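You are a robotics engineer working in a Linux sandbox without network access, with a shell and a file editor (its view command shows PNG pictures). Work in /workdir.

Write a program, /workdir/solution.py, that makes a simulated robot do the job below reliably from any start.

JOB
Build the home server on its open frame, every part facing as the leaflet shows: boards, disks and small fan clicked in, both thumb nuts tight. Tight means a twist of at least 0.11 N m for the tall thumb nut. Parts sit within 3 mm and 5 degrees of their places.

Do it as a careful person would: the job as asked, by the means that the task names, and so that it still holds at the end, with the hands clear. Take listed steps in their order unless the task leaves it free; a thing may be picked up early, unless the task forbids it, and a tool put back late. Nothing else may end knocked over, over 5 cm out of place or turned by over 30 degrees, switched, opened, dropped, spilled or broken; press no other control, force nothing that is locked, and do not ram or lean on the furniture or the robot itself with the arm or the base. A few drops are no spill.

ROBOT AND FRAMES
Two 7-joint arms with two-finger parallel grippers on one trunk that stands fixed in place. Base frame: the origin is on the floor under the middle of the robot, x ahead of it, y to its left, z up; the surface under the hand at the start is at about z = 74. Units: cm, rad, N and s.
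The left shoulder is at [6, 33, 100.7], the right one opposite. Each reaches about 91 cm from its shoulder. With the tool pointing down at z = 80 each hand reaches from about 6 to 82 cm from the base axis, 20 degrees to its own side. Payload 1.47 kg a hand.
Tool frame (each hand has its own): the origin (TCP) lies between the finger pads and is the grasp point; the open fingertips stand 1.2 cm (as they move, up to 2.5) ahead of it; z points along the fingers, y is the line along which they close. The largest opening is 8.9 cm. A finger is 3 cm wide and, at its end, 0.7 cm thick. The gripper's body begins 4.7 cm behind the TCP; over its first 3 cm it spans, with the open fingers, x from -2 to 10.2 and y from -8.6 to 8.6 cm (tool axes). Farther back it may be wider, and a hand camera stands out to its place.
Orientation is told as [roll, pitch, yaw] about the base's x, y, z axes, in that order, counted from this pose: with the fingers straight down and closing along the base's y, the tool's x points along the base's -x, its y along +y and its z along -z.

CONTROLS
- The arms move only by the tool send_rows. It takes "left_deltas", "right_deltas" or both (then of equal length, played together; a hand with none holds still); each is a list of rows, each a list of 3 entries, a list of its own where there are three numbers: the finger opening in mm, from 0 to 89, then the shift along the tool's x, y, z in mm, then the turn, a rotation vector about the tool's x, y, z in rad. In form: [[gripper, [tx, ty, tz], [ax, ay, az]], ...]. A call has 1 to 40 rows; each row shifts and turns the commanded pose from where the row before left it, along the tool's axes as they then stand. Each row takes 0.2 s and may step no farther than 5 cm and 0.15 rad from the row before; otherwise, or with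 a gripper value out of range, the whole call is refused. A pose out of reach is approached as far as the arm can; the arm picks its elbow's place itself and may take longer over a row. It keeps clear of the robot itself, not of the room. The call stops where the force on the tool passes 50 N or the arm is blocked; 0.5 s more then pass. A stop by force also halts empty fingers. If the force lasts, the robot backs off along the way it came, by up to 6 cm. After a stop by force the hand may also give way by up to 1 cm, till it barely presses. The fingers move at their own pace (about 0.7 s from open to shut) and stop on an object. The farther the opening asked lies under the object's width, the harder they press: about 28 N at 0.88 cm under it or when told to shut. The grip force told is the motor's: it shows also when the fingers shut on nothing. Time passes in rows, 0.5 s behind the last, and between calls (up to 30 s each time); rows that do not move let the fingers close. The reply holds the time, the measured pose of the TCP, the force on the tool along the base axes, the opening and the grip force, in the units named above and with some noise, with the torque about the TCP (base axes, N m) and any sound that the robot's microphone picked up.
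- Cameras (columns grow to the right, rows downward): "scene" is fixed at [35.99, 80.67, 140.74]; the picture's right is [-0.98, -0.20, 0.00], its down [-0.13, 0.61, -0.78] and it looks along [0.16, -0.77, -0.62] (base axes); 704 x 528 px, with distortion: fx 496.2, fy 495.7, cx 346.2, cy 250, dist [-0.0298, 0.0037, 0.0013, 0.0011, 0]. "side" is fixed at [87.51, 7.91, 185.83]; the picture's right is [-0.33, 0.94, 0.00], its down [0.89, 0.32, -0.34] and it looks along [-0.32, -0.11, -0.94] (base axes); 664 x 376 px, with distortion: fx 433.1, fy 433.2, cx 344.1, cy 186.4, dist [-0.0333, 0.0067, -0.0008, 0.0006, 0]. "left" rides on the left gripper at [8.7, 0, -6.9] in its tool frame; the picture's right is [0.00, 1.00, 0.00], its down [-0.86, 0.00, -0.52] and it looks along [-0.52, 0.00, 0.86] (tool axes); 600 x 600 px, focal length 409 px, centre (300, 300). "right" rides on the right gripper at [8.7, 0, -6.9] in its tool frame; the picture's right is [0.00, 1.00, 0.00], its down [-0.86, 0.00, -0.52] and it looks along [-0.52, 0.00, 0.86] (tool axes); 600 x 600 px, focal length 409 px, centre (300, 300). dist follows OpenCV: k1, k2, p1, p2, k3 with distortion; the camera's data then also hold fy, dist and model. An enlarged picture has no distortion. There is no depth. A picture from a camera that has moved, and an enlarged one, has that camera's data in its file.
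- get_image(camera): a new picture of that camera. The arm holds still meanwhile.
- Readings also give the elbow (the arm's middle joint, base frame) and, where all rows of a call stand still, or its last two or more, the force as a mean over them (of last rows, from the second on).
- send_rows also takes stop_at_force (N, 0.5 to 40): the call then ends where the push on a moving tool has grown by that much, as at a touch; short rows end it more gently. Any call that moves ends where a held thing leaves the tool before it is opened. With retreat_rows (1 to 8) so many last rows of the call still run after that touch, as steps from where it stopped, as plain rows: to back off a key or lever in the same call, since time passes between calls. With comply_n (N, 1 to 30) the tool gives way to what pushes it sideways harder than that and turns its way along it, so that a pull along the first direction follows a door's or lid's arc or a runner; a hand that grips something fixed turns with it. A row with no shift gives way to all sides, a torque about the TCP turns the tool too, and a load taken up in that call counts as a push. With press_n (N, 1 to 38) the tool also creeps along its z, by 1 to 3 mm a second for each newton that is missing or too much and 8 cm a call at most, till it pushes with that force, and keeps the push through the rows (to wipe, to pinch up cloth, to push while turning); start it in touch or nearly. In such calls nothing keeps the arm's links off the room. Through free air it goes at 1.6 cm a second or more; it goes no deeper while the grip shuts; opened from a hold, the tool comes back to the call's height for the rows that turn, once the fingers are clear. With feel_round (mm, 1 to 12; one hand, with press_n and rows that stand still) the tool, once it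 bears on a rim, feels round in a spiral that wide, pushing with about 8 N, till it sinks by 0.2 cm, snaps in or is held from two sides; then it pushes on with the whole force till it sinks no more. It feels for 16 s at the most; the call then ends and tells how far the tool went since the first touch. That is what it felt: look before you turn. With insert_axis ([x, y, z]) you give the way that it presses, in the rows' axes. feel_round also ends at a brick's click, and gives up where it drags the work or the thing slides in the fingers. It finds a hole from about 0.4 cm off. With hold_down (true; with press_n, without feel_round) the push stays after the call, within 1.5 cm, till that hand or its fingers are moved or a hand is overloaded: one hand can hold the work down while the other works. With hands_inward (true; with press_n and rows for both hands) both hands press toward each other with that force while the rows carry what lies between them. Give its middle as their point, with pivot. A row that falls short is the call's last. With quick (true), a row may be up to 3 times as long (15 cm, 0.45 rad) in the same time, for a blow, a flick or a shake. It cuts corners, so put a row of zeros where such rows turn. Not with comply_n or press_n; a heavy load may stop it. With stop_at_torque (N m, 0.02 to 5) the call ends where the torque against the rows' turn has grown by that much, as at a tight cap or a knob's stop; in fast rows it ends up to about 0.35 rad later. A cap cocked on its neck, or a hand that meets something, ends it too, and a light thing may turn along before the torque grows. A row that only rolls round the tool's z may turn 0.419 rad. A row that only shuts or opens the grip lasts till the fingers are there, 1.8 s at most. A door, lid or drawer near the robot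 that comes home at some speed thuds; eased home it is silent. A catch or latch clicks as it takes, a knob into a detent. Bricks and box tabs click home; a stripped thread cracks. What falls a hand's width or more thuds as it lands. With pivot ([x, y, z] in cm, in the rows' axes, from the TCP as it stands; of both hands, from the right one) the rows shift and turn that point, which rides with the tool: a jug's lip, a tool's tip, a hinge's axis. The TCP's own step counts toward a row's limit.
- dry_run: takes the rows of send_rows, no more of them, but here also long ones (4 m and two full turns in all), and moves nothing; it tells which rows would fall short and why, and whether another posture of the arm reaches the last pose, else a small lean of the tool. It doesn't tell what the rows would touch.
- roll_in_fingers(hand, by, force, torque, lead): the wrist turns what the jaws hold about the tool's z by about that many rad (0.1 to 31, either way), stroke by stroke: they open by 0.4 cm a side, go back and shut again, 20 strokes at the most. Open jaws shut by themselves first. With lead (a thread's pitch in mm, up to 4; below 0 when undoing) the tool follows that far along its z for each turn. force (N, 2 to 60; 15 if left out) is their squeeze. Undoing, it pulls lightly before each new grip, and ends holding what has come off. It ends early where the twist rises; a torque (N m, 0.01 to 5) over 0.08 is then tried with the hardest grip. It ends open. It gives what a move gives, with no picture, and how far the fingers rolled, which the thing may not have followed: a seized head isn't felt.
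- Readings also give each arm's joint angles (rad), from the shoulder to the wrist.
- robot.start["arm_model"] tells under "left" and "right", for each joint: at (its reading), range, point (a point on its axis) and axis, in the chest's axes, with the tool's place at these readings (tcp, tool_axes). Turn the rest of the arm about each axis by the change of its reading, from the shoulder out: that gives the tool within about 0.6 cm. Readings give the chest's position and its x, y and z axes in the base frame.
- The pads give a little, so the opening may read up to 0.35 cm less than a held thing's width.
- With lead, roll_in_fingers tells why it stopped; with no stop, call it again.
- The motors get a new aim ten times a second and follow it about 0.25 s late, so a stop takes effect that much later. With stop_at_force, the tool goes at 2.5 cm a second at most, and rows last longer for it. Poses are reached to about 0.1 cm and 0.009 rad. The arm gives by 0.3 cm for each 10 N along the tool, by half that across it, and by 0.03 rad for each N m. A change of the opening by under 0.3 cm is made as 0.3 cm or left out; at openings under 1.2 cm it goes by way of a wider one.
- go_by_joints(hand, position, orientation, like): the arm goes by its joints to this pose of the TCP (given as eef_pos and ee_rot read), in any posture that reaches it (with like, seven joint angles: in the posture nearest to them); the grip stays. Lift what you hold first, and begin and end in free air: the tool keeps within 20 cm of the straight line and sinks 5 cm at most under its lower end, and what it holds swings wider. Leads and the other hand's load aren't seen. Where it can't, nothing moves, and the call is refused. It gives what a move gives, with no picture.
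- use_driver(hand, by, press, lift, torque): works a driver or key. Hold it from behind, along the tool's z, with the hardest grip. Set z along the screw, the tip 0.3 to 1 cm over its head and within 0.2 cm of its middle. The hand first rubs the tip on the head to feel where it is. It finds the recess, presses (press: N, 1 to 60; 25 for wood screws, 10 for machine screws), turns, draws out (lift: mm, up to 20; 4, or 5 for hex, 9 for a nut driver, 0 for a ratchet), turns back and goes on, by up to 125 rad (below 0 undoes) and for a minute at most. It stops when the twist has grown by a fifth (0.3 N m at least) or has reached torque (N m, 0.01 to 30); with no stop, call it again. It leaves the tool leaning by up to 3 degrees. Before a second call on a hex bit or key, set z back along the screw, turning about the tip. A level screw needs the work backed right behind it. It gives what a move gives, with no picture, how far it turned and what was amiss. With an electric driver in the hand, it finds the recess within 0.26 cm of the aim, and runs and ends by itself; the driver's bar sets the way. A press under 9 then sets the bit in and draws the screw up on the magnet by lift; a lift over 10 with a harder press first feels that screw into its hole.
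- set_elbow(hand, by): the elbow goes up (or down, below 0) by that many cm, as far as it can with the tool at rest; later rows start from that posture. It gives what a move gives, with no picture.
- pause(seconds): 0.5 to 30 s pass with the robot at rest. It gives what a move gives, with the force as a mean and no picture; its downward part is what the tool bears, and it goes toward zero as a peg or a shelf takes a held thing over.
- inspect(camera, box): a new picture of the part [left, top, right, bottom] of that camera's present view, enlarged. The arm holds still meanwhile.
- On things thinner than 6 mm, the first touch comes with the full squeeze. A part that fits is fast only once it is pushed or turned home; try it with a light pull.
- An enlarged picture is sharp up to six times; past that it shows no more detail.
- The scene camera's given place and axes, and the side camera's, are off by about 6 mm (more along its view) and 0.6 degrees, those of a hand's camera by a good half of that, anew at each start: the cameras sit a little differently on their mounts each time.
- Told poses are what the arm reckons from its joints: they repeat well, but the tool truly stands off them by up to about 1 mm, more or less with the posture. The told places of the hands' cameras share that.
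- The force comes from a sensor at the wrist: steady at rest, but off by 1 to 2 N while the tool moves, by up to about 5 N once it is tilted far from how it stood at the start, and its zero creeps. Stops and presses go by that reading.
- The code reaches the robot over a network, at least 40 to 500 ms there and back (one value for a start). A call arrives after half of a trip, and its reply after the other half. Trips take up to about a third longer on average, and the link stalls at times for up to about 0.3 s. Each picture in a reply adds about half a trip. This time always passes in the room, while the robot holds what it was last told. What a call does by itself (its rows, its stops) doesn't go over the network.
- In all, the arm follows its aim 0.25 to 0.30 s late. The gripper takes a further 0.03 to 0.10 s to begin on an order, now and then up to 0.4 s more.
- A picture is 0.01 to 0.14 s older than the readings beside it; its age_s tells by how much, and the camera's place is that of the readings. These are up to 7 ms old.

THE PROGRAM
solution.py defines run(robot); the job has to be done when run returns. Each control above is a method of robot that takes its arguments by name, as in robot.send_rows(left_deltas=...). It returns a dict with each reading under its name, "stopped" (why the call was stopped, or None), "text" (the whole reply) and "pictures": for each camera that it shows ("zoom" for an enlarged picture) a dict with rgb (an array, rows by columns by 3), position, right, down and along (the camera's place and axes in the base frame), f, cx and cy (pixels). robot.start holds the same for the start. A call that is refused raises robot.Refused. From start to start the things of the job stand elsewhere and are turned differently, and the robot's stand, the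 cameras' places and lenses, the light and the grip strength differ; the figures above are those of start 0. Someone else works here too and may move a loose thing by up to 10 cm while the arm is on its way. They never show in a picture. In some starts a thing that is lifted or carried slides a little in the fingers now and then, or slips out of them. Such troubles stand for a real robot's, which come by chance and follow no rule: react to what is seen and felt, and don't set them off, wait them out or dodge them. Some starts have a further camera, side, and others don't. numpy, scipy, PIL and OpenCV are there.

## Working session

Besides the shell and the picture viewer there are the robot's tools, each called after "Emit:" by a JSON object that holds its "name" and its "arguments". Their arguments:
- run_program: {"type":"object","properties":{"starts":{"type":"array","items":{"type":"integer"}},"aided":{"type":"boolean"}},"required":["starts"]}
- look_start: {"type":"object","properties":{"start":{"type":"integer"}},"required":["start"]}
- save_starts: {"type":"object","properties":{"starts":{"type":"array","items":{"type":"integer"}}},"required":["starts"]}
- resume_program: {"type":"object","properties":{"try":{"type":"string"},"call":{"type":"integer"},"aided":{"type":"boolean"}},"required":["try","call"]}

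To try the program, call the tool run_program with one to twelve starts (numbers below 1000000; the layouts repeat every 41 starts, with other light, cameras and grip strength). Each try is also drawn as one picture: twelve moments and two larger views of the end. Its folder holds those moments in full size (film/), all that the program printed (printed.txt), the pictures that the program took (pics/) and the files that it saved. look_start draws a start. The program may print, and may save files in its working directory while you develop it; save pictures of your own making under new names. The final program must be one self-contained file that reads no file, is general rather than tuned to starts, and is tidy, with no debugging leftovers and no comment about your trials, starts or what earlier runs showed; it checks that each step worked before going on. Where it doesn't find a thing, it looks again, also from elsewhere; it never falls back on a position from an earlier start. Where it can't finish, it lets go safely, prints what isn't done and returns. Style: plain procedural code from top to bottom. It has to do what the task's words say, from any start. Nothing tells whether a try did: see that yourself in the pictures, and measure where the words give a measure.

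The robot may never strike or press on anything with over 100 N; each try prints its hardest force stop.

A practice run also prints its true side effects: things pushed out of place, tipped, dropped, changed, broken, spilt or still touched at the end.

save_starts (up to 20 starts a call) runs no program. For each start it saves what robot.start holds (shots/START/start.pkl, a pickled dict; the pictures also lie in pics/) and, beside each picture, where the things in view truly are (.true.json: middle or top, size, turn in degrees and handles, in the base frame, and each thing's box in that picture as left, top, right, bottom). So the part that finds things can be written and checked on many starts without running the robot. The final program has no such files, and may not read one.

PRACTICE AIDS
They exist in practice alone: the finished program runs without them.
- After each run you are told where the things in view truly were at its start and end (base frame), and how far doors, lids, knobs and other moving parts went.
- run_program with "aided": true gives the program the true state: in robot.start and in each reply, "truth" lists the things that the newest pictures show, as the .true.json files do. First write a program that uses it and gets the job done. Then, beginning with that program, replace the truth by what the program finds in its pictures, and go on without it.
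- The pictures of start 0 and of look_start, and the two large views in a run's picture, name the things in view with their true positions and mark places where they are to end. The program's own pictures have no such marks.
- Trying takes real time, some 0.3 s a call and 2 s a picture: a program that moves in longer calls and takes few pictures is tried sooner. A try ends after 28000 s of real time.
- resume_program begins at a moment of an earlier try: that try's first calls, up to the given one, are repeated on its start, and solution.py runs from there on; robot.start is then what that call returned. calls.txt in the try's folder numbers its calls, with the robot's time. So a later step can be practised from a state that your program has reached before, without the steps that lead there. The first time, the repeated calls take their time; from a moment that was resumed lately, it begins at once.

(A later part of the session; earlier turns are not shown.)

```bash
cd /workdir && cat src/40_kinematics.py src/45_clearance.py src/50_motion.py src/55_looking.py
```

```text
# ---------------------------------------------------------------- the arms' kinematics

TOOL_DOWN = np.diag([-1.0, 1.0, -1.0])
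EASY_POSTURE = np.array([0.0, 0.0, 0.0, 1.9, 0.0, 1.2, 0.0])
JOINT_MARGIN = 0.16


def arm_model(reading, hand):
    told = reading['arm_model'][hand]
    chest = pose(reading['chest position'], np.array(reading['chest axes']).T)
    axes = unit(np.array(told['axis']) @ chest[:3, :3].T)
    tool = pose(told['tcp'], Rotation.from_matrix(np.array(told['tool_axes']).T).as_matrix())
    return dict(at=np.array(told['at']), limits=np.array(told['range']).T + [[JOINT_MARGIN], [-JOINT_MARGIN]],
                points=apply(chest, told['point']), axes=axes, tool=chest @ tool,
                skews=np.array([np.cross(np.eye(3), axis) for axis in axes]))


def forward(model, joints):
    """Tool poses, and points on and directions of the joints' axes, for rows of joint angles."""
    T = np.tile(np.eye(4), (len(joints), 1, 1))
    link, points, axes = T.copy(), [], []
    for angle, point, axis, skew in zip((joints - model['at']).T, model['points'], model['axes'], model['skews']):
        points.append(T[:, :3, :3] @ point + T[:, :3, 3])
        axes.append(T[:, :3, :3] @ axis)
        angle = angle[:, None, None]
        link[:, :3, :3] = np.eye(3) + np.sin(angle) * skew + (1 - np.cos(angle)) * (skew @ skew)
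        link[:, :3, 3] = point - link[:, :3, :3] @ point
        T = T @ link
    return T @ model['tool'], np.stack(points, 1), np.stack(axes, 1)


def postures(model, goals, start=None):
    """Elbow-up joint angles for tool poses, and whether they reach them with the wrist not bent back."""
    goals = np.asarray(goals)
    low, high = model['limits']
    if start is None:
        wrist = goals[:, :3, 3] - 18 * goals[:, :3, 2] - model['points'][0]
        joints = np.tile(EASY_POSTURE, (len(goals), 1))
        joints[:, 0] = np.arctan2(wrist[:, 1], wrist[:, 0]) * model['axes'][0, 2]
    else:
        joints = np.broadcast_to(start, (len(goals), 7)).copy()
    for count in range(24):
        T, points, axes = forward(model, joints)
        twist = Rotation.from_matrix(goals[:, :3, :3] @ T[:, :3, :3].transpose(0, 2, 1)).as_rotvec()
        if count == 0 and start is None:
            joints[:, 6] = wrapped(np.sum(twist * axes[:, 6], 1))
            continue
        error = np.hstack([goals[:, :3, 3] - T[:, :3, 3], 25 * twist])
        jacobian = np.concatenate([np.cross(axes, T[:, None, :3, 3] - points), 25 * axes], 2)
        free = count < 8 and start is None
        if not free:
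            pull = np.einsum('nji,ni->nj', jacobian, error)
            jacobian *= ~((joints <= low) & (pull < 0) | (joints >= high) & (pull > 0))[..., None]
        ease = -joints * [0, 0, 0.4, 0, 0.2, 0, 0] * (count < 16)
        square = jacobian.transpose(0, 2, 1) @ jacobian + (1.0 + 0.5 * np.sum(error ** 2, 1))[:, None, None] * np.eye(6)
        rest = error - np.einsum('nji,nj->ni', jacobian, ease)
        joints += ease + (jacobian @ np.linalg.solve(square, rest[..., None]))[..., 0]
        joints = np.c_[np.clip(joints, low, high)[:, :6], wrapped(joints[:, 6])] if free else np.clip(joints, low, high)
    return joints, (np.linalg.norm(error, axis=1) < 0.1) & (joints[:, 5] > -0.1)


def strain(joints):
    """A cost for postures with the elbow nearly straight or folded, or the wrist near its limits."""
    over = np.maximum([1.1 - joints[:, 3], joints[:, 3] - 2.4, 0.5 - joints[:, 5], np.abs(joints[:, 6]) - 2.7], 0)
    return np.where(joints[:, 3] > 0.5, [2, 6, 4, 4] @ over ** 2, np.inf)


# ---------------------------------------------------------------- keeping clear of things

def box_gaps(poses, first, second):
    """The least gap between two sets of boxes (middles, halves), for poses of the first in the second."""
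    axes, own = np.broadcast_to(np.eye(3), (len(poses), 3, 3)), poses[:, :3, :3].transpose(0, 2, 1)
    crossed = np.cross(axes[:, :, None], own[:, None]).reshape(-1, 9, 3)
    axes = np.concatenate([axes, own, unit(crossed + 1e-7)], 1)
    own = axes @ poses[:, :3, :3]
    apart = (own @ first[0].T + axes @ poses[:, :3, 3:])[..., None] - (axes @ second[0].T)[:, :, None]
    reach = (np.abs(own) @ first[1].T)[..., None] + (np.abs(axes) @ second[1].T)[:, :, None]
    return (np.abs(apart) - reach).max(1).min((1, 2))


def clearance(form, poses, things, enough=3.0):
    """For each pose of a shape, its gap to the nearest of the things; below 0 they overlap."""
    poses = np.asarray(poses).reshape(-1, 4, 4)
    least = np.full(len(poses), enough)
    for item in things:
        local, pair = inverse(item['T']) @ poses, (form, item['shape'])
        rough = box_gaps(local, *[(each['middle'][None], each['half'][None]) for each in pair])
        near = np.flatnonzero((rough < least) & (least > -0.3))
        boxes = [((each['high'] + each['low']) / 2, (each['high'] - each['low']) / 2) for each in pair]
        for some in np.array_split(near, len(near) // 200 + 1) if len(near) else []:
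            least[some] = np.minimum(least[some], box_gaps(local[some], *boxes))
    return least


def corners(form):
    """The corners of all of a shape's boxes."""
    ends = np.array(np.meshgrid([0, 1], [0, 1], [0, 1])).reshape(3, -1).T
    return np.where(ends[:, None], form['high'], form['low']).reshape(-1, 3)


# ---------------------------------------------------------------- moving the arms

HANDS = ('left', 'right')
OPEN = 8.9
CEILING = TABLE + 10.5
WATCHED = np.array([58.0, 5.0, TABLE + 10])


class Trouble(Exception):
    """A step did not go as it should."""


def shun(job, hand, T, why):
    """Gives up a tool pose, which the next plans are to keep away from."""
    job[hand]['shunned'].append(T)
    raise Trouble(why)


def other_hand(hand):
    return HANDS[hand == 'left']


def tool(job, hand):
    return job[hand]['tool']


def tool_is_at(job, hand, T):
    job[hand]['tool'] = T
    if job[hand]['held']:
        put_at(job[hand]['held'], T @ job[hand]['in hand'])


def joints_of(job, hand):
    return np.array(job['now'][hand + '_joint angles'])


def opening_of(job, hand):
    return job['now'][hand + '_gripper_width']


def force_on(job, hand):
    return np.array(job['now'][hand + '_wrist_force'])


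def hear(job, reply):
    heard = ' '.join(line for line in reply['text'].lower().split('\n') if line.startswith('heard'))
    job['clicks'] += 'snap' in heard or 'click' in heard
    return reply


def take_in(job, reply):
    """Notes a reply's readings and sounds, and moves held things along with the hands."""
    job['now'].update(reply)
    hear(job, reply)
    for hand in HANDS:
        axes = Rotation.from_euler('xyz', reply[hand + '_ee_rot']).as_matrix() @ TOOL_DOWN
        tool_is_at(job, hand, pose(reply[hand + '_eef_pos'], axes))
    for hand in HANDS:
        arm = job[hand]
        if arm['held'] and (opening_of(job, hand) < (arm['width'] + arm['asked']) / 2 or 'left the tool' in str(reply['stopped'])):
            kind, arm['held'] = arm['held']['kind'], None
            raise Trouble('the %s slipped out of the fingers' % kind)
    return reply


def hand_as_thing(job, hand, swell=0.0):
    return thing('hand', tool(job, hand), hand_shape(opening_of(job, hand), swell))


def obstacles(job, hand):
    """All that this hand, with what it holds, must keep clear of."""
    return without(job['things'], job[hand]['held']) + job['bounds'] + [hand_as_thing(job, other_hand(hand))]


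def room_for(job, hand, poses, things):
    """The gap between the things and the hand with its load, for each pose."""
    arm, poses = job[hand], np.asarray(poses)
    gaps = clearance(hand_shape(opening_of(job, hand)), poses, things)
    if arm['held']:
        gaps = np.minimum(gaps, clearance(arm['held']['shape'], poses @ arm['in hand'], things))
    return gaps


def steps_between(start, goal, step):
    distance, angle = difference(start, goal)
    count = int(np.ceil(max(distance / step, angle / min(0.14, 0.04 * step + 0.02), 1e-6)))
    return [blend(start, goal, (k + 1) / count) for k in range(count)]


def play(job, hand, poses, **options):
    """Sends one row for each pose, beginning where the tool is now."""
    before, rows = tool(job, hand), []
    for after in poses:
        change, before = inverse(before) @ after, after
        rows.append([10 * job[hand]['asked'], list(10 * change[:3, 3]), list(rotation_vector(change))])
    for first in range(0, len(rows), 40):
        reply = take_in(job, job['robot'].send_rows(**{hand + '_deltas': rows[first:first + 40]}, **options))
        if reply['stopped']:
            break
    return reply


def move(job, hand, *goals, step=3.0, **options):
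    """Goes straight from goal to goal, by 'step' cm in each row."""
    poses = [tool(job, hand)]
    for goal in goals:
        poses += steps_between(poses[-1], goal, step)
    return play(job, hand, poses[1:], **options)


def set_fingers(job, hand, opening):
    if abs(opening - job[hand]['asked']) > 0.05:
        job[hand]['asked'] = float(np.clip(opening, 0, OPEN))
        play(job, hand, [tool(job, hand)])
    return opening_of(job, hand)


def swing(job, hand, goal, like):
    """Goes by the joints into this posture or, where the robot refuses that, by rows along the same way."""
    angles = Rotation.from_matrix(goal[:3, :3] @ TOOL_DOWN).as_euler('xyz')
    try:
        return take_in(job, job['robot'].go_by_joints(hand=hand, position=list(goal[:3, 3]), orientation=list(angles),
                                                      like=list(like)))
    except job['robot'].Refused:
        return move(job, hand, *forward(job[hand]['model'], np.linspace(joints_of(job, hand), like, 8)[1:-1])[0], goal)


def lifted(job, hand, T, extra):
    """A pose over the given one from which the hand and its load pass over everything on the table."""
    arm = job[hand]
    points = corners(hand_shape(opening_of(job, hand)))
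    if arm['held']:
        points = np.vstack([points, apply(arm['in hand'], corners(arm['held']['shape']))])
    T = raised(T, max(CEILING + extra - apply(T, points)[:, 2].min(), 0))
    inward = unit((arm['model']['points'][0] - T[:3, 3]) * [1, 1, 0])
    options = np.array([shift(*inward * distance) @ T for distance in (0, 1, 2, 3.5, 5, 8, 12, 18, -4, -8)])
    joints, reached = postures(arm['model'], options)
    best = np.argmax(reached & (room_for(job, hand, options, job['bounds']) > 1.5))
    return options[best], joints[best]


def route(job, hand, goal):
    """Poses over the start and over the goal, and postures between them, such that the swing is clear."""
    model, here = job[hand]['model'], tool(job, hand)
    cover = thing('cover', np.eye(4), shape(box('unknown', (job['table'][0] - 5, 200), 200, (0, CEILING - 1.5))))
    for extra in (0, 3, 7, 12, 18):
        (leave, _), (arrive, last) = lifted(job, hand, here, extra), lifted(job, hand, goal, extra)
        first = postures(model, [leave], joints_of(job, hand))[0][0]
        for tuck in (0, 0.3, 0.6):
            share = np.linspace(0, 1, 25)[:, None]
            joints = first + share * (last - first) + tuck * np.sin(np.pi * share) * [0, -1, 0, 0.8, 0, 0.2, 0]
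            if room_for(job, hand, forward(model, joints)[0], obstacles(job, hand) + [cover]).min() > 0.3:
                return leave, joints[[8, 16, 24] if tuck else [12, 24] if abs(last - first)[0] > 1 else [24]], arrive
    shun(job, hand, goal, 'there is no clear way for the %s arm' % hand)


def go(job, hand, goal):
    """Brings the tool to a pose in free air: straight if it is near, else over the things on the table."""
    arm, here = job[hand], tool(job, hand)
    near = np.abs(postures(arm['model'], [goal])[0][0] - joints_of(job, hand)).max() < 0.7
    if near and room_for(job, hand, steps_between(here, goal, 1.0), obstacles(job, hand)).min() > 1.0:
        reply = move(job, hand, goal)
    else:
        leave, joints, arrive = route(job, hand, goal)
        if difference(here, leave)[0] > 0.3:
            move(job, hand, leave)
        for T, like in zip([*forward(arm['model'], joints)[0][:-1], arrive], joints):
            reply = swing(job, hand, T, like)
        if difference(arrive, goal)[0] > 0.3:
            reply = move(job, hand, goal)
    if difference(tool(job, hand), goal)[0] > 1.5:
        shun(job, hand, goal, 'the %s arm did not get through (%s)' % (hand, reply['stopped']))


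def resting_place(job, hand):
    """The tool pose of a folded arm, whose camera watches the middle of the table from beside its shoulder."""
    sight = WATCHED - job[hand]['model']['points'][0] - [12, 9 if hand == 'left' else -9, 16]
    return aimed(job, hand, WATCHED, np.linalg.norm(sight), np.arctan2(sight[1], sight[0]), np.arccos(-unit(sight)[2]))


def park(job, hand):
    """Folds an empty arm up, out of the other's way."""
    if not job[hand]['held'] and difference(tool(job, hand), resting_place(job, hand))[0] > 2:
        go(job, hand, resting_place(job, hand))
        set_fingers(job, hand, OPEN)


def travel(job, hand, goal):
    park(job, other_hand(hand))
    go(job, hand, goal)


# ---------------------------------------------------------------- looking with the hand cameras

PICTURE_SIZE = 600
CAMERA_SLANT = 0.543


def camera_pose(told):
    axes = Rotation.from_matrix(np.column_stack([told['right'], told['down'], told['along']]))
    return pose(told['position'], axes.as_matrix())


def make_view(job, told, hand):
    """A picture with its camera's pose, and the hands that may hide parts of it."""
    tool_is_at(job, hand, camera_pose(told) @ inverse(job[hand]['camera']))
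    hands = [hand_as_thing(job, each, 0.3) for each in HANDS]
    return dict(T=camera_pose(told) @ job[hand]['mount'], f=told['f'], centre=np.array([told['cx'], told['cy']]),
                hand=hand, hands=hands, rgb=told['rgb'], log=np.log(told['rgb'].astype(np.float32) + 8))


def picture(job, hand, points=None, border=1.5):
    """A hand camera's picture, enlarged to show these points with a border (cm) round them."""
    if points is None:
        return make_view(job, hear(job, job['robot'].get_image(camera=hand))['pictures'][hand], hand)
    lens = dict(job[hand]['lens'], T=tool(job, hand) @ job[hand]['camera'] @ job[hand]['mount'])
    pixels, depth = project(lens, points)
    rim = (border * lens['f'] / depth)[:, None]
    low, high = np.clip([(pixels - rim).min(0), (pixels + rim).max(0)], 0, PICTURE_SIZE)
    size = int(np.clip((high - low).max(), 110, PICTURE_SIZE))
    left, top = np.clip((low + high - size) / 2, 0, PICTURE_SIZE - size).astype(int).tolist()
    reply = hear(job, job['robot'].inspect(camera=hand, box=[left, top, left + size, top + size]))
    return make_view(job, reply['pictures']['zoom'], hand)


def aimed(job, hand, target, distance, heading, slant):
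    """The tool pose whose camera looks at the target, slanting from the vertical toward the heading."""
    T = turn(0, 0, heading) @ turn(0, CAMERA_SLANT - slant, 0) @ pose(axes=TOOL_DOWN)
    return pose(target - apply(T @ job[hand]['camera'], [0, 0, distance])) @ T


def vantages(job, hand, target, distance):
    """Headings from which a hand can look at the target, with the tool pose for each."""
    found = {}
    for slant in (0.55, 0.3, 0.8, 0.05):
        headings = [heading for heading in range(0, 360, 30) if heading not in found]
        poses = [aimed(job, hand, target, distance, np.radians(heading), slant) for heading in headings]
        if poses:
            joints, reached = postures(job[hand]['model'], poses)
            reached &= (joints[:, 3] > 0.8) & (room_for(job, hand, poses, obstacles(job, hand)) > 2.5)
            found.update({heading: T for heading, T, good in zip(headings, poses, reached) if good})
    return found


def calibrate(job, hand, item, views):
    """Finds how the camera really sits on a hand, from its pictures of one thing taken from all round."""
    about, so_far = pose(middle_of(item)), np.zeros(12)
    spread = [0.35] * 3 + [0.007] * 3 + [1.5, 1.5, 1e-4, 1e-5, 1e-5, 0.1]
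    for reach in (1.6, 1.2, 0.9, 0.6, 0.4, 0.3, 0.2, 0.2):
        lines = [(view, outline(view, item, job['things'])) for view in views]
        lines = [(view, line) for view, line in lines if len(line['points']) >= 4]
        offsets, strengths = [np.vstack(part) for part in zip(*[find_edges(view, line, reach) for view, line in lines])]
        rows = np.vstack([np.hstack([-motion_rows(line, view['T']), motion_rows(line, about)]) for view, line in lines])
        grain = np.concatenate([0.6 / line['scale'] + 0.008 for _, line in lines])
        step = solve_edges(rows, offsets, strengths, grain, reach, spread, so_far)
        so_far += step
        item['T'] = pose_change(step[6:], about) @ item['T']
        change = pose_change(step[:6], np.eye(4))
        job[hand]['mount'] = job[hand]['mount'] @ change
        for view in views:
            view['T'] = view['T'] @ change
```

```bash
cd /workdir && cat src/60_grips.py src/65_planning.py src/70_seats.py
```

```text
# ---------------------------------------------------------------- ways to hold a part

# For each part, the boxes that may be gripped: x, y and z range, the axes along which the fingers
# may close, how deep they reach, the most they may lean (degrees), and a cost.
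GRIP_PLACES = {
    'board': [((-8.5, -6.1), (-4.45, 6.75), (0.16, 3.35), 'x', 2.4, 30, 0)],
    'processor': [((-1.95, 1.95), (-1.95, 1.95), (0, 0.7), 'xy', 0.42, 0, 0),
                  ((-1.95, 1.95), (-1.95, 1.95), (0, 0.7), 'xy', 0.42, 30, 4)],
    'memory': [((-0.35, 0.35), (-6.65, 6.65), (0.6, 3.4), 'x', 1.4, 45, 0),
               ((-0.35, 0.35), (-6.65, 6.65), (0, 3.4), 'z', 0.6, 15, 1)],
    'cooler': [((-2.78, 2.78), (-2.55, 2.55), (0.8, 3.55), 'x', 1.9, 45, 0),
               ((-2.78, 2.78), (-2.55, 2.55), (0.8, 3.2), 'y', 1.4, 45, 0.5),
               ((-2.78, 2.78), (-2.55, 2.55), (0, 3.3), 'z', 2.0, 45, 2)],
    'nut': [((-0.82, 0.82), (-0.82, 0.82), (2.8, 4.2), 'x', 1.5, 45, 0)],
    'small fan': [((-2.5, 2.5), (-2.5, 2.5), (0, 1.4), 'xy', 0.9, 30, 0)],
    'card': [((-1.8, 2.4), (-0.62, 0.62), (2.2, 5.6), 'y', 2.0, 45, 0),
             ((-4.0, 4.0), (-0.62, 0.62), (0, 5.6), 'z', 1.1, 60, 0)],
    'disk': [((-0.35, 0.35), (-5.0, 5.0), (0, 7.0), 'x', 2.2, 45, 0),
             ((-0.35, 0.35), (-5.0, 5.0), (0, 7.0), 'z', 0.6, 15, 1)],
    'power supply': [((-2.0, 2.0), (-7.5, 7.5), (0, 8.15), 'x', 3.4, 60, 0),
                     ((-2.0, 2.0), (-7.5, 7.5), (0, 8.15), 'z', 3.0, 45, 1)],
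    'large fan': [((-4.0, 4.0), (-1.25, 1.25), (0, 8.0), 'y', 2.6, 45, 0),
                  ((-4.0, 4.0), (-1.25, 1.25), (0, 8.0), 'xz', 2.6, 45, 0.2)],
    'frame': [((x, x + 1.1), (7.7, 10.9), (PLATE, 3.4), 'xy', 1.8, 45, 0) for x in (-14.35, -6.75, -4.35, 3.25)]
    + [((11.4, 16.2), (y, y + 1.5), (PLATE, 2.4), 'x', 1.2, 45, 0) for y in (-10.4, 3.9)],
}
FINGER_HALF = 1.6
HEAVY = ('board', 'power supply')


def loose(width):
    """The opening with which the fingers come and go."""
    return min(width + 0.9, OPEN)


def variants(kind):
    """The turns about its upright axis that leave a part as it was."""
    count = SYMMETRY.get(kind, 1)
    return [turn(0, 0, 2 * np.pi * k / count) for k in range(count)]


def tool_at_tip(tip, closing, down, lean, opening):
    """The tool pose whose fingers lean about their closing axis and reach down as far as 'tip'."""
    side = np.cross(closing, down)
    along = np.cos(lean) * down + np.sin(lean) * side
    aside = np.clip(lean / 0.78, -1, 1) * np.cos(lean) * side - abs(np.sin(lean)) * down
    return pose(tip + FINGER_HALF * aside - fingertip(opening) * along,
                np.column_stack([np.cross(closing, along), closing, along]))


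def square_grips(kind):
    """Grips with the pads flat on a part: tool pose in the part's axes, width, way down and cost."""
    for *ranges, axes, depth, most, cost in GRIP_PLACES[kind]:
        middle, size = np.mean(ranges, 1), np.ptp(ranges, axis=1)
        for closing, down, flip, sign, deep in itertools.product(axes, range(3), (1, -1), (1, -1), (1, 0.66)):
            closing = 'xyz'.index(closing)
            if down == closing or (deep < 1 and depth * deep < 0.85) or (deep < 1 and kind == 'nut'):
                continue
            free, way = 3 - closing - down, sign * np.eye(3)[down]
            count = int(max(size[free] / 2 - 0.8, 0) // 1.2)
            for offset, lean in itertools.product(range(-count, count + 1), range(-most, most + 1, 15)):
                tip = middle + way * (min(depth, size[down] - 0.2) * deep - size[down] / 2) + 1.2 * offset * np.eye(3)[free]
                lever = (tip - SHAPES[kind]['middle'])[free] / (1.7 if kind in HEAVY else 4.0)
                yield dict(T=tool_at_tip(tip, flip * np.eye(3)[closing], way, np.radians(lean), size[closing]),
                           width=size[closing], down=way, cost=cost + (lean / 60) ** 2 + lever ** 2 + 1 - deep)


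def tipping_grips():
    """Grips across the top of a power supply that stands too far off for a square one: it tips into them."""
    for tilt, flip, offset in itertools.product(np.radians(np.r_[-42:0:6, 6:43:6]), (1, -1), (0, -1.5, 1.5, -3, 3)):
        along, closing = np.array([np.sin(tilt), 0, -np.cos(tilt)]), np.array([np.cos(tilt), 0, np.sin(tilt)])
        width = (4.0 + 2.6 * abs(np.sin(tilt))) / np.cos(tilt)
        tip = np.sign(tilt) * (np.array([2.0, 0, 0]) - closing * width / 2) + [0, offset, 8.15] + 2.6 * along
        tipped = dict(T=tool_at_tip(np.array([0, offset, 5.6]), [flip, 0, 0], -UP, 0, 4.0), width=4.0)
        yield dict(T=tool_at_tip(tip, flip * closing, along, 0, width), width=width, down=-UP, then=tipped,
                   cost=5 + (tilt / 0.3) ** 2 + abs(offset))


def grips_on(kind):
    """All ways to hold a part in which the open hand is clear of it."""
    found, itself = list(square_grips(kind)), [thing(kind, np.eye(4))]
    for width in {grip['width'] for grip in found}:
        same = [grip for grip in found if grip['width'] == width]
        for opening in (width + 0.25, loose(width)):
            for grip, gap in zip(same, clearance(hand_shape(opening), [grip['T'] for grip in same], itself)):
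                grip['cost'] += 0 if gap > 0.03 else np.inf
    found = [grip for grip in found if np.isfinite(grip['cost'])]
    if kind == 'nut':
        return [dict(grip, T=spin @ grip['T'], down=apply(spin, grip['down'])) for grip in found for spin in variants(kind)[:6]]
    return found + list(tipping_grips() if kind == 'power supply' else [])


def askew_grips(kind, grips):
    """These grips turned about one fingertip, also less deep, for a part that leans on something."""
    found = []
    for grip, angle, less in itertools.product(grips, np.radians([-25, -17, -9, 0, 9, 17, 25]), (0, 0.2)):
        edge = np.array([0, np.sign(angle) * grip['width'] / 2, fingertip(grip['width'])])
        T = grip['T'] @ shift(*edge - less * UP) @ turn(-angle, 0, 0) @ shift(*-edge)
        if as_held(grip) is grip and clearance(hand_shape(loose(grip['width'])), T, [thing(kind)])[0] > 0.03:
            found.append(dict(grip, T=T, cost=3 * grip['cost'] + (angle / 0.45) ** 2 + 8 * less))
    return found


def as_held(grip):
    return grip.get('then', grip)


def hover_over(T):
    return backed(T, 3.0) @ shift(0, 0, -4.0)


def pose_costs(job, hand, poses, widths, things):
    """What it costs a hand to come down to each pose and leave it again; infinite where it cannot."""
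    model, wrists = job[hand]['model'], poses[:, :3, 3] - 25 * poses[:, :3, 2]
    costs = np.where(wrists[:, 2] > TABLE + 13, (np.arccos(np.clip(-poses[:, 2, 2], -1, 1)) / 0.9) ** 2, np.inf)
    costs[np.linalg.norm(wrists - model['points'][0], axis=1) > 80] = np.inf
    apart = np.linalg.norm((np.array([poses[:, :3, 3], wrists]) - resting_place(job, other_hand(hand))[:3, 3])[..., :2], axis=2)
    costs += np.where(apart.min(0) > 18, (np.maximum(32 - apart.min(0), 0) / 6) ** 2, np.inf)
    for T in job[hand]['shunned']:
        costs += 4 * (np.linalg.norm(poses[:, :3, 3] - T[:3, 3], axis=1) < 12) * (poses[:, :3, 2] @ T[:3, 2] > 0.9)
    for path in (poses, raised(poses, 8.0), hover_over(poses)):
        alive = np.flatnonzero(np.isfinite(costs))
        if len(alive):
            joints, reached = postures(model, path[alive])
            costs[alive] += np.where(reached, strain(joints), np.inf)
    for width in set(widths):
        for path, opening, heed in [(poses, width, 0.5), (poses, loose(width), 1), (backed(poses, 1.5), loose(width), 0.5),
                                    (backed(poses, 3.0), loose(width), 0.5), (hover_over(poses), loose(width), 0.5)]:
            alive, form = np.flatnonzero(np.isfinite(costs) & (widths == width)), hand_shape(opening)
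            gaps = clearance(form, path[alive], things + job['bounds'][1:], 0.8)
            clear = (gaps > 0.02) & (clearance(form, path[alive], job['bounds'][:1], 0.8) > 0.02)
            costs[alive] += np.where(clear, heed * 2 * (0.8 - gaps) ** 2, np.inf)
    return costs


# ---------------------------------------------------------------- planning a part's way

REGRIP = 3.0
ON_FACE, ON_BACK, UPRIGHT = turn(np.pi / 2, 0, 0), turn(-np.pi / 2, 0, 0), np.eye(4)
ON_LEFT, ON_RIGHT, UPSIDE_DOWN = turn(0, -np.pi / 2, 0), turn(0, np.pi / 2, 0), turn(np.pi, 0, 0)
ALL_SIDES = [UPRIGHT, ON_FACE, ON_BACK, ON_LEFT, ON_RIGHT, UPSIDE_DOWN]

# How a part stands on the table so that the next grip can take it to its seat, and how else it may rest.
STANDS = {'card': [ON_LEFT], 'memory': [], 'disk': []}
RESTS = {'card': [ON_FACE, ON_BACK], 'memory': [ON_LEFT, ON_RIGHT], 'disk': [ON_LEFT, ON_RIGHT], 'board': [UPRIGHT],
         'nut': [UPRIGHT, ON_FACE], 'processor': [UPRIGHT, UPSIDE_DOWN], 'small fan': [UPRIGHT, UPSIDE_DOWN]}

# A way is a cost and its legs. A leg is a hand, its grip and the pose to which it brings the part.
NO_WAY = (np.inf, [])


def cheapest(*ways):
    return min([NO_WAY, *ways], key=lambda way: way[0])


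def cost_table(job, hand, item, poses, grips, slope=0.3):
    """The cost of holding a part with each grip (columns) at each of its poses (rows).
    'slope' is how far from level the fingers may close."""
    if not len(poses) or not grips:
        return np.full((len(poses), len(grips)), np.inf)
    tools = np.asarray(poses)[:, None] @ np.array([grip['T'] for grip in grips])
    usable = np.abs(tools[..., 2, 1]) < slope
    widths = np.broadcast_to([grip['width'] for grip in grips], usable.shape)
    costs = np.full(usable.shape, np.inf)
    costs[usable] = pose_costs(job, hand, tools[usable], widths[usable], without(job['things'], item))
    return costs


def shortlist(grips, costs, each=2):
    """The cheapest few usable grips for each direction of the hand, with their costs."""
    chosen, counts = [], {}
    for index in np.argsort(costs)[:np.isfinite(costs).sum()]:
        key = tuple(np.round(grips[index]['T'][:3, 1:3].ravel(), 1) + 0)
        counts[key] = counts.get(key, 0) + 1
        if counts[key] <= each:
            chosen.append(index)
    return [grips[index] for index in chosen], costs[chosen]


def fit_for_seat(item, grip):
    """A nut has to be held along its axis to be turned."""
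    return item['kind'] != 'nut' or grip['T'][2, 2] < -0.998


def ways_to_take(job, item, askew=False):
    """For each hand, the grips that come down on a part as it lies, and their costs."""
    grips = [grip for grip in job['grips'][item['kind']] if (item['T'][:3, :3] @ grip['down'])[2] < -0.45]
    grips = askew_grips(item['kind'], grips) if askew else grips
    return {hand: (grips, cost_table(job, hand, item, [item['T']], grips, 0.75)[0] + [grip['cost'] for grip in grips])
            for hand in HANDS}


def ways_to_bring(job, item, poses, grips):
    """For each hand, these grips and their costs at each of the poses."""
    grips = [grip for grip in grips if as_held(grip) is grip]
    return {hand: (grips, cost_table(job, hand, item, poses, grips) + [grip['cost'] for grip in grips]) for hand in HANDS}


def spots(job, item, rests):
    """Poses on the bare table, within easy reach, in which a part can be put down in one of these ways."""
    (rows, columns), others = table_area(job), without(job['things'], item)
    room = cv2.distanceTransform(np.uint8(job['bare']), cv2.DIST_L2, 5) * CELL
    places = np.stack(np.meshgrid(rows, columns, [0], indexing='ij'), 3)[::8, ::8].reshape(-1, 3)
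    free = np.minimum(room[::8, ::8].ravel(), clearance(shape(box('unknown', 0.1, 0.1, (TABLE + 0.1, TABLE + 9))),
                                                        [pose(place) for place in places], others, 9))
    reach = np.array([np.linalg.norm((places - job[hand]['model']['points'][0])[:, :2], axis=1) for hand in HANDS])
    merit, found = np.where(free > 3, free, -99) - 0.3 * np.maximum(np.abs(reach - 55) - 8, 0).sum(0), []
    for _ in range(9):
        place = places[merit.argmax()]
        merit[np.linalg.norm(places - place, axis=1) < 9] = -999
        for rest, yaw in itertools.product(rests, range(0, 360, 30)):
            T = pose(place) @ turn(0, 0, np.radians(yaw)) @ resting(item['kind'], rest)
            cells = (apply(T, corners(item['shape']))[:, :2] - [rows[0], columns[0]]) / CELL
            if room[tuple(np.clip(cells, 0, np.array(room.shape) - 1).astype(int).T)].min() > 1.0:
                found.append(T)
    gaps = clearance(item['shape'], found, others)
    return [T for T, gap in zip(found, gaps) if gap > 1.5]


def carries(job, item, takes, poses, onward=0.0, slope=0.3):
    """The cheapest way for one hand to bring a part to one of the poses, with the cost of going on from there."""
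    ways, onward = [], np.broadcast_to(onward, len(poses))
    poses, onward = [T for T, cost in zip(poses, onward) if np.isfinite(cost)], onward[np.isfinite(onward)]
    for hand, (grips, costs) in takes.items():
        table = cost_table(job, hand, item, poses, [as_held(grip) for grip in grips], slope) + costs + onward[:, None]
        ways += [(cost, [(hand, grip, T)]) for T, row in zip(poses, table) for grip, cost in zip(grips, row)]
    return cheapest(*ways)


def onward_costs(job, item, stands, bringings, count):
    """For each pose on the table, the least cost of carrying the part on from there, with so many of the best grips."""
    least = np.full(len(stands), np.inf)
    for hand, (grips, table) in bringings.items():
        grips, costs = shortlist(grips, table.min(0, initial=np.inf), 1)
        least = np.minimum(least, (cost_table(job, hand, item, stands, grips[:count]) + costs[:count]).min(1, initial=np.inf))
    return least


def meeting(job, item, giver, giving, taking):
    """The cost and the pose in mid-air at which two hands best hold a part with these grips."""
    inward = [0, -1, 0] if giver == 'left' else [0, 1, 0]
    facing = pose(axes=Rotation.align_vectors([inward], [giving['T'][:3, 2] - taking['T'][:3, 2]])[0].as_matrix())
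    poses = [shift(job['table'][0] + ahead, y, TABLE + 17) @ turn(0, roll, 0) @ facing @ shift(*-item['shape']['middle'])
             for ahead in (9, 17) for y in (-10, 0, 10) for roll in np.radians(range(0, 360, 20))]
    costs = (cost_table(job, giver, item, poses, [giving], 2) + cost_table(job, other_hand(giver), item, poses, [taking], 2))[:, 0]
    return costs.min(), poses[costs.argmin()]


def hand_overs(job, item, takes, seatings, goals):
    """The cheapest way in which one hand picks a part up and the other takes it from there to its seat."""
    ways = []
    for giver in HANDS:
        taker, pairs = other_hand(giver), []
        grips, table = seatings[taker]
        for index in np.flatnonzero(np.isfinite(table.min(0))):
            taking, (givings, costs) = grips[index], shortlist(*takes[giver], 12)
            there = [thing('hand', taking['T'] @ shift(0, 0, -back), hand_shape(loose(taking['width']))) for back in (0, 3, 7)]
            for giving, cost in zip(givings, costs):
                if as_held(giving) is giving and giving['T'][:3, 2] @ taking['T'][:3, 2] < 0.3:
                    pairs.append((cost + table[:, index].min(), giving, taking, there, goals[table[:, index].argmin()]))
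        clear = []
        for cost, giving, taking, there, goal in sorted(pairs, key=lambda pair: pair[0])[:1500]:
            gap = clearance(hand_shape(loose(giving['width'])), [giving['T'], giving['T'] @ shift(0, 0, -3)], there, 2.0).min()
            if gap > 0.3:
                clear.append((cost + 2 * (2.0 - gap), giving, taking, goal))
        for cost, giving, taking, goal in sorted(clear, key=lambda pair: pair[0])[:10]:
            extra, T = meeting(job, item, giver, giving, taking)
            ways.append((cost + extra, [(giver, giving, T), (taker, taking, goal)]))
    return cheapest(*ways)


def plan(job, item, goals, regrip):
    """The legs of the best next carry of a part toward one of the goals: straight there, to a stand on the table
    (at the cost 'regrip'), from hand to hand, or else to a handier place, where it rests or falls flat."""
    takes, kind = ways_to_take(job, item), item['kind']
    way = carries(job, item, {hand: shortlist(grips, np.where([fit_for_seat(item, grip) for grip in grips], costs, np.inf), 8)
                              for hand, (grips, costs) in takes.items()}, goals)
    if way[0] > regrip + 0.5 or not way[1]:
        few, stands = {hand: shortlist(*each) for hand, each in takes.items()}, spots(job, item, STANDS.get(kind, [UPRIGHT]))
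        seatings = ways_to_bring(job, item, goals, [grip for grip in job['grips'][kind] if fit_for_seat(item, grip)])
        onward = onward_costs(job, item, stands, seatings, 12)
        way = cheapest(way, carries(job, item, few, stands, regrip + onward))
        if not way[1] and kind not in ('nut', 'card'):
            way = hand_overs(job, item, takes, seatings, goals)
        if not way[1]:
            rests, best = spots(job, item, RESTS.get(kind, ALL_SIDES)), [stands[k] for k in np.argsort(onward)[:8]]
            onward = onward_costs(job, item, rests, ways_to_bring(job, item, best, job['grips'][kind]), 40)
            way = carries(job, item, few, rests, np.minimum(onward, 20) + [6 * (1 - T[2, 2]) for T in rests])
    for askew in (False, True):
        if not way[1]:
            few = {hand: shortlist(*each) for hand, each in ways_to_take(job, item, askew).items()}
            way = carries(job, item, few, spots(job, item, [pose(axes=item['T'][:3, :3])]), slope=0.75)
    note('plan', kind, round(way[0], 1), *[(h, g['T'][:3, 2], g['T'][:3, 3], round(float(g['width']), 1), T[:3, 3], T[2, :3]) for h, g, T in way[1]]) #D
    if not way[1]:
        raise Trouble('there is no way to take hold of the %s' % kind)
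    return way[1]


# ---------------------------------------------------------------- the leaflet's steps

def on_board(x, y, z):
    return tuple(np.add(BOARD_AT, (x, y, z)))


# Each step: the part, its places on the frame, how far it slides in, the height over its place from which on
# it must be caught on a rim, and where to press it till it clicks.
STEPS = [('board', [BOARD_AT], 0.7, 0.45, (1.7, -1.4, 0.16)),
         ('processor', [on_board(-0.8, 2.2, 0.62)], 0.3, 0.14, None),
         ('memory', [on_board(4.7, 1.2, 0.26), on_board(7.1, 1.2, 0.26)], 0.6, 0.42, (0, 0, 3.4)),
         ('cooler', [on_board(-0.8, 2.2, 1.16)], 1.4, 0.45, None),
         ('nut', [on_board(*stud, 1.94) for stud in STUDS], 1.2, 0.75, None),
         ('small fan', [on_board(-0.8, 2.2, 4.36)], 0.4, 0.5, (0, 0, 1.4)),
         ('card', [on_board(-1.5, -6.6, 0.26)], 0.6, 0.4, (0, 0, 5.6)),
         ('disk', [(6.0, -2.5, PLATE), (8.8, -2.5, PLATE)], 2.2, 0.5, (0, 0, 7.0)),
         ('power supply', [(13.8, -2.5, PLATE)], 1.6, 0.3, None),
         ('large fan', [(-10.0, 9.3, PLATE), (0.0, 9.3, PLATE)], 2.6, 0.3, None)]


def leaflet_steps():
    return [dict(kind=kind, seat=shift(*place), slide=slide, rim=rim, point=point)
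            for kind, places, slide, rim, point in STEPS for place in places]


def goals_of(job, step):
    """The poses in which a part sits rightly in its seat."""
    return [job['frame']['T'] @ step['seat'] @ spin for spin in variants(step['kind'])]


def nearest_goal(job, item, step):
    return min(goals_of(job, step), key=lambda T: difference(item['T'], T)[1])


def is_seated(job, item, step, slack=0.33):
    goal = nearest_goal(job, item, step)
    angle = np.arccos(min(item['T'][2, 2], 1)) if item['kind'] == 'nut' else difference(item['T'], goal)[1]
    return np.linalg.norm(middle_of(item) - apply(goal, item['shape']['middle'])) < slack and angle < slack / 4
```

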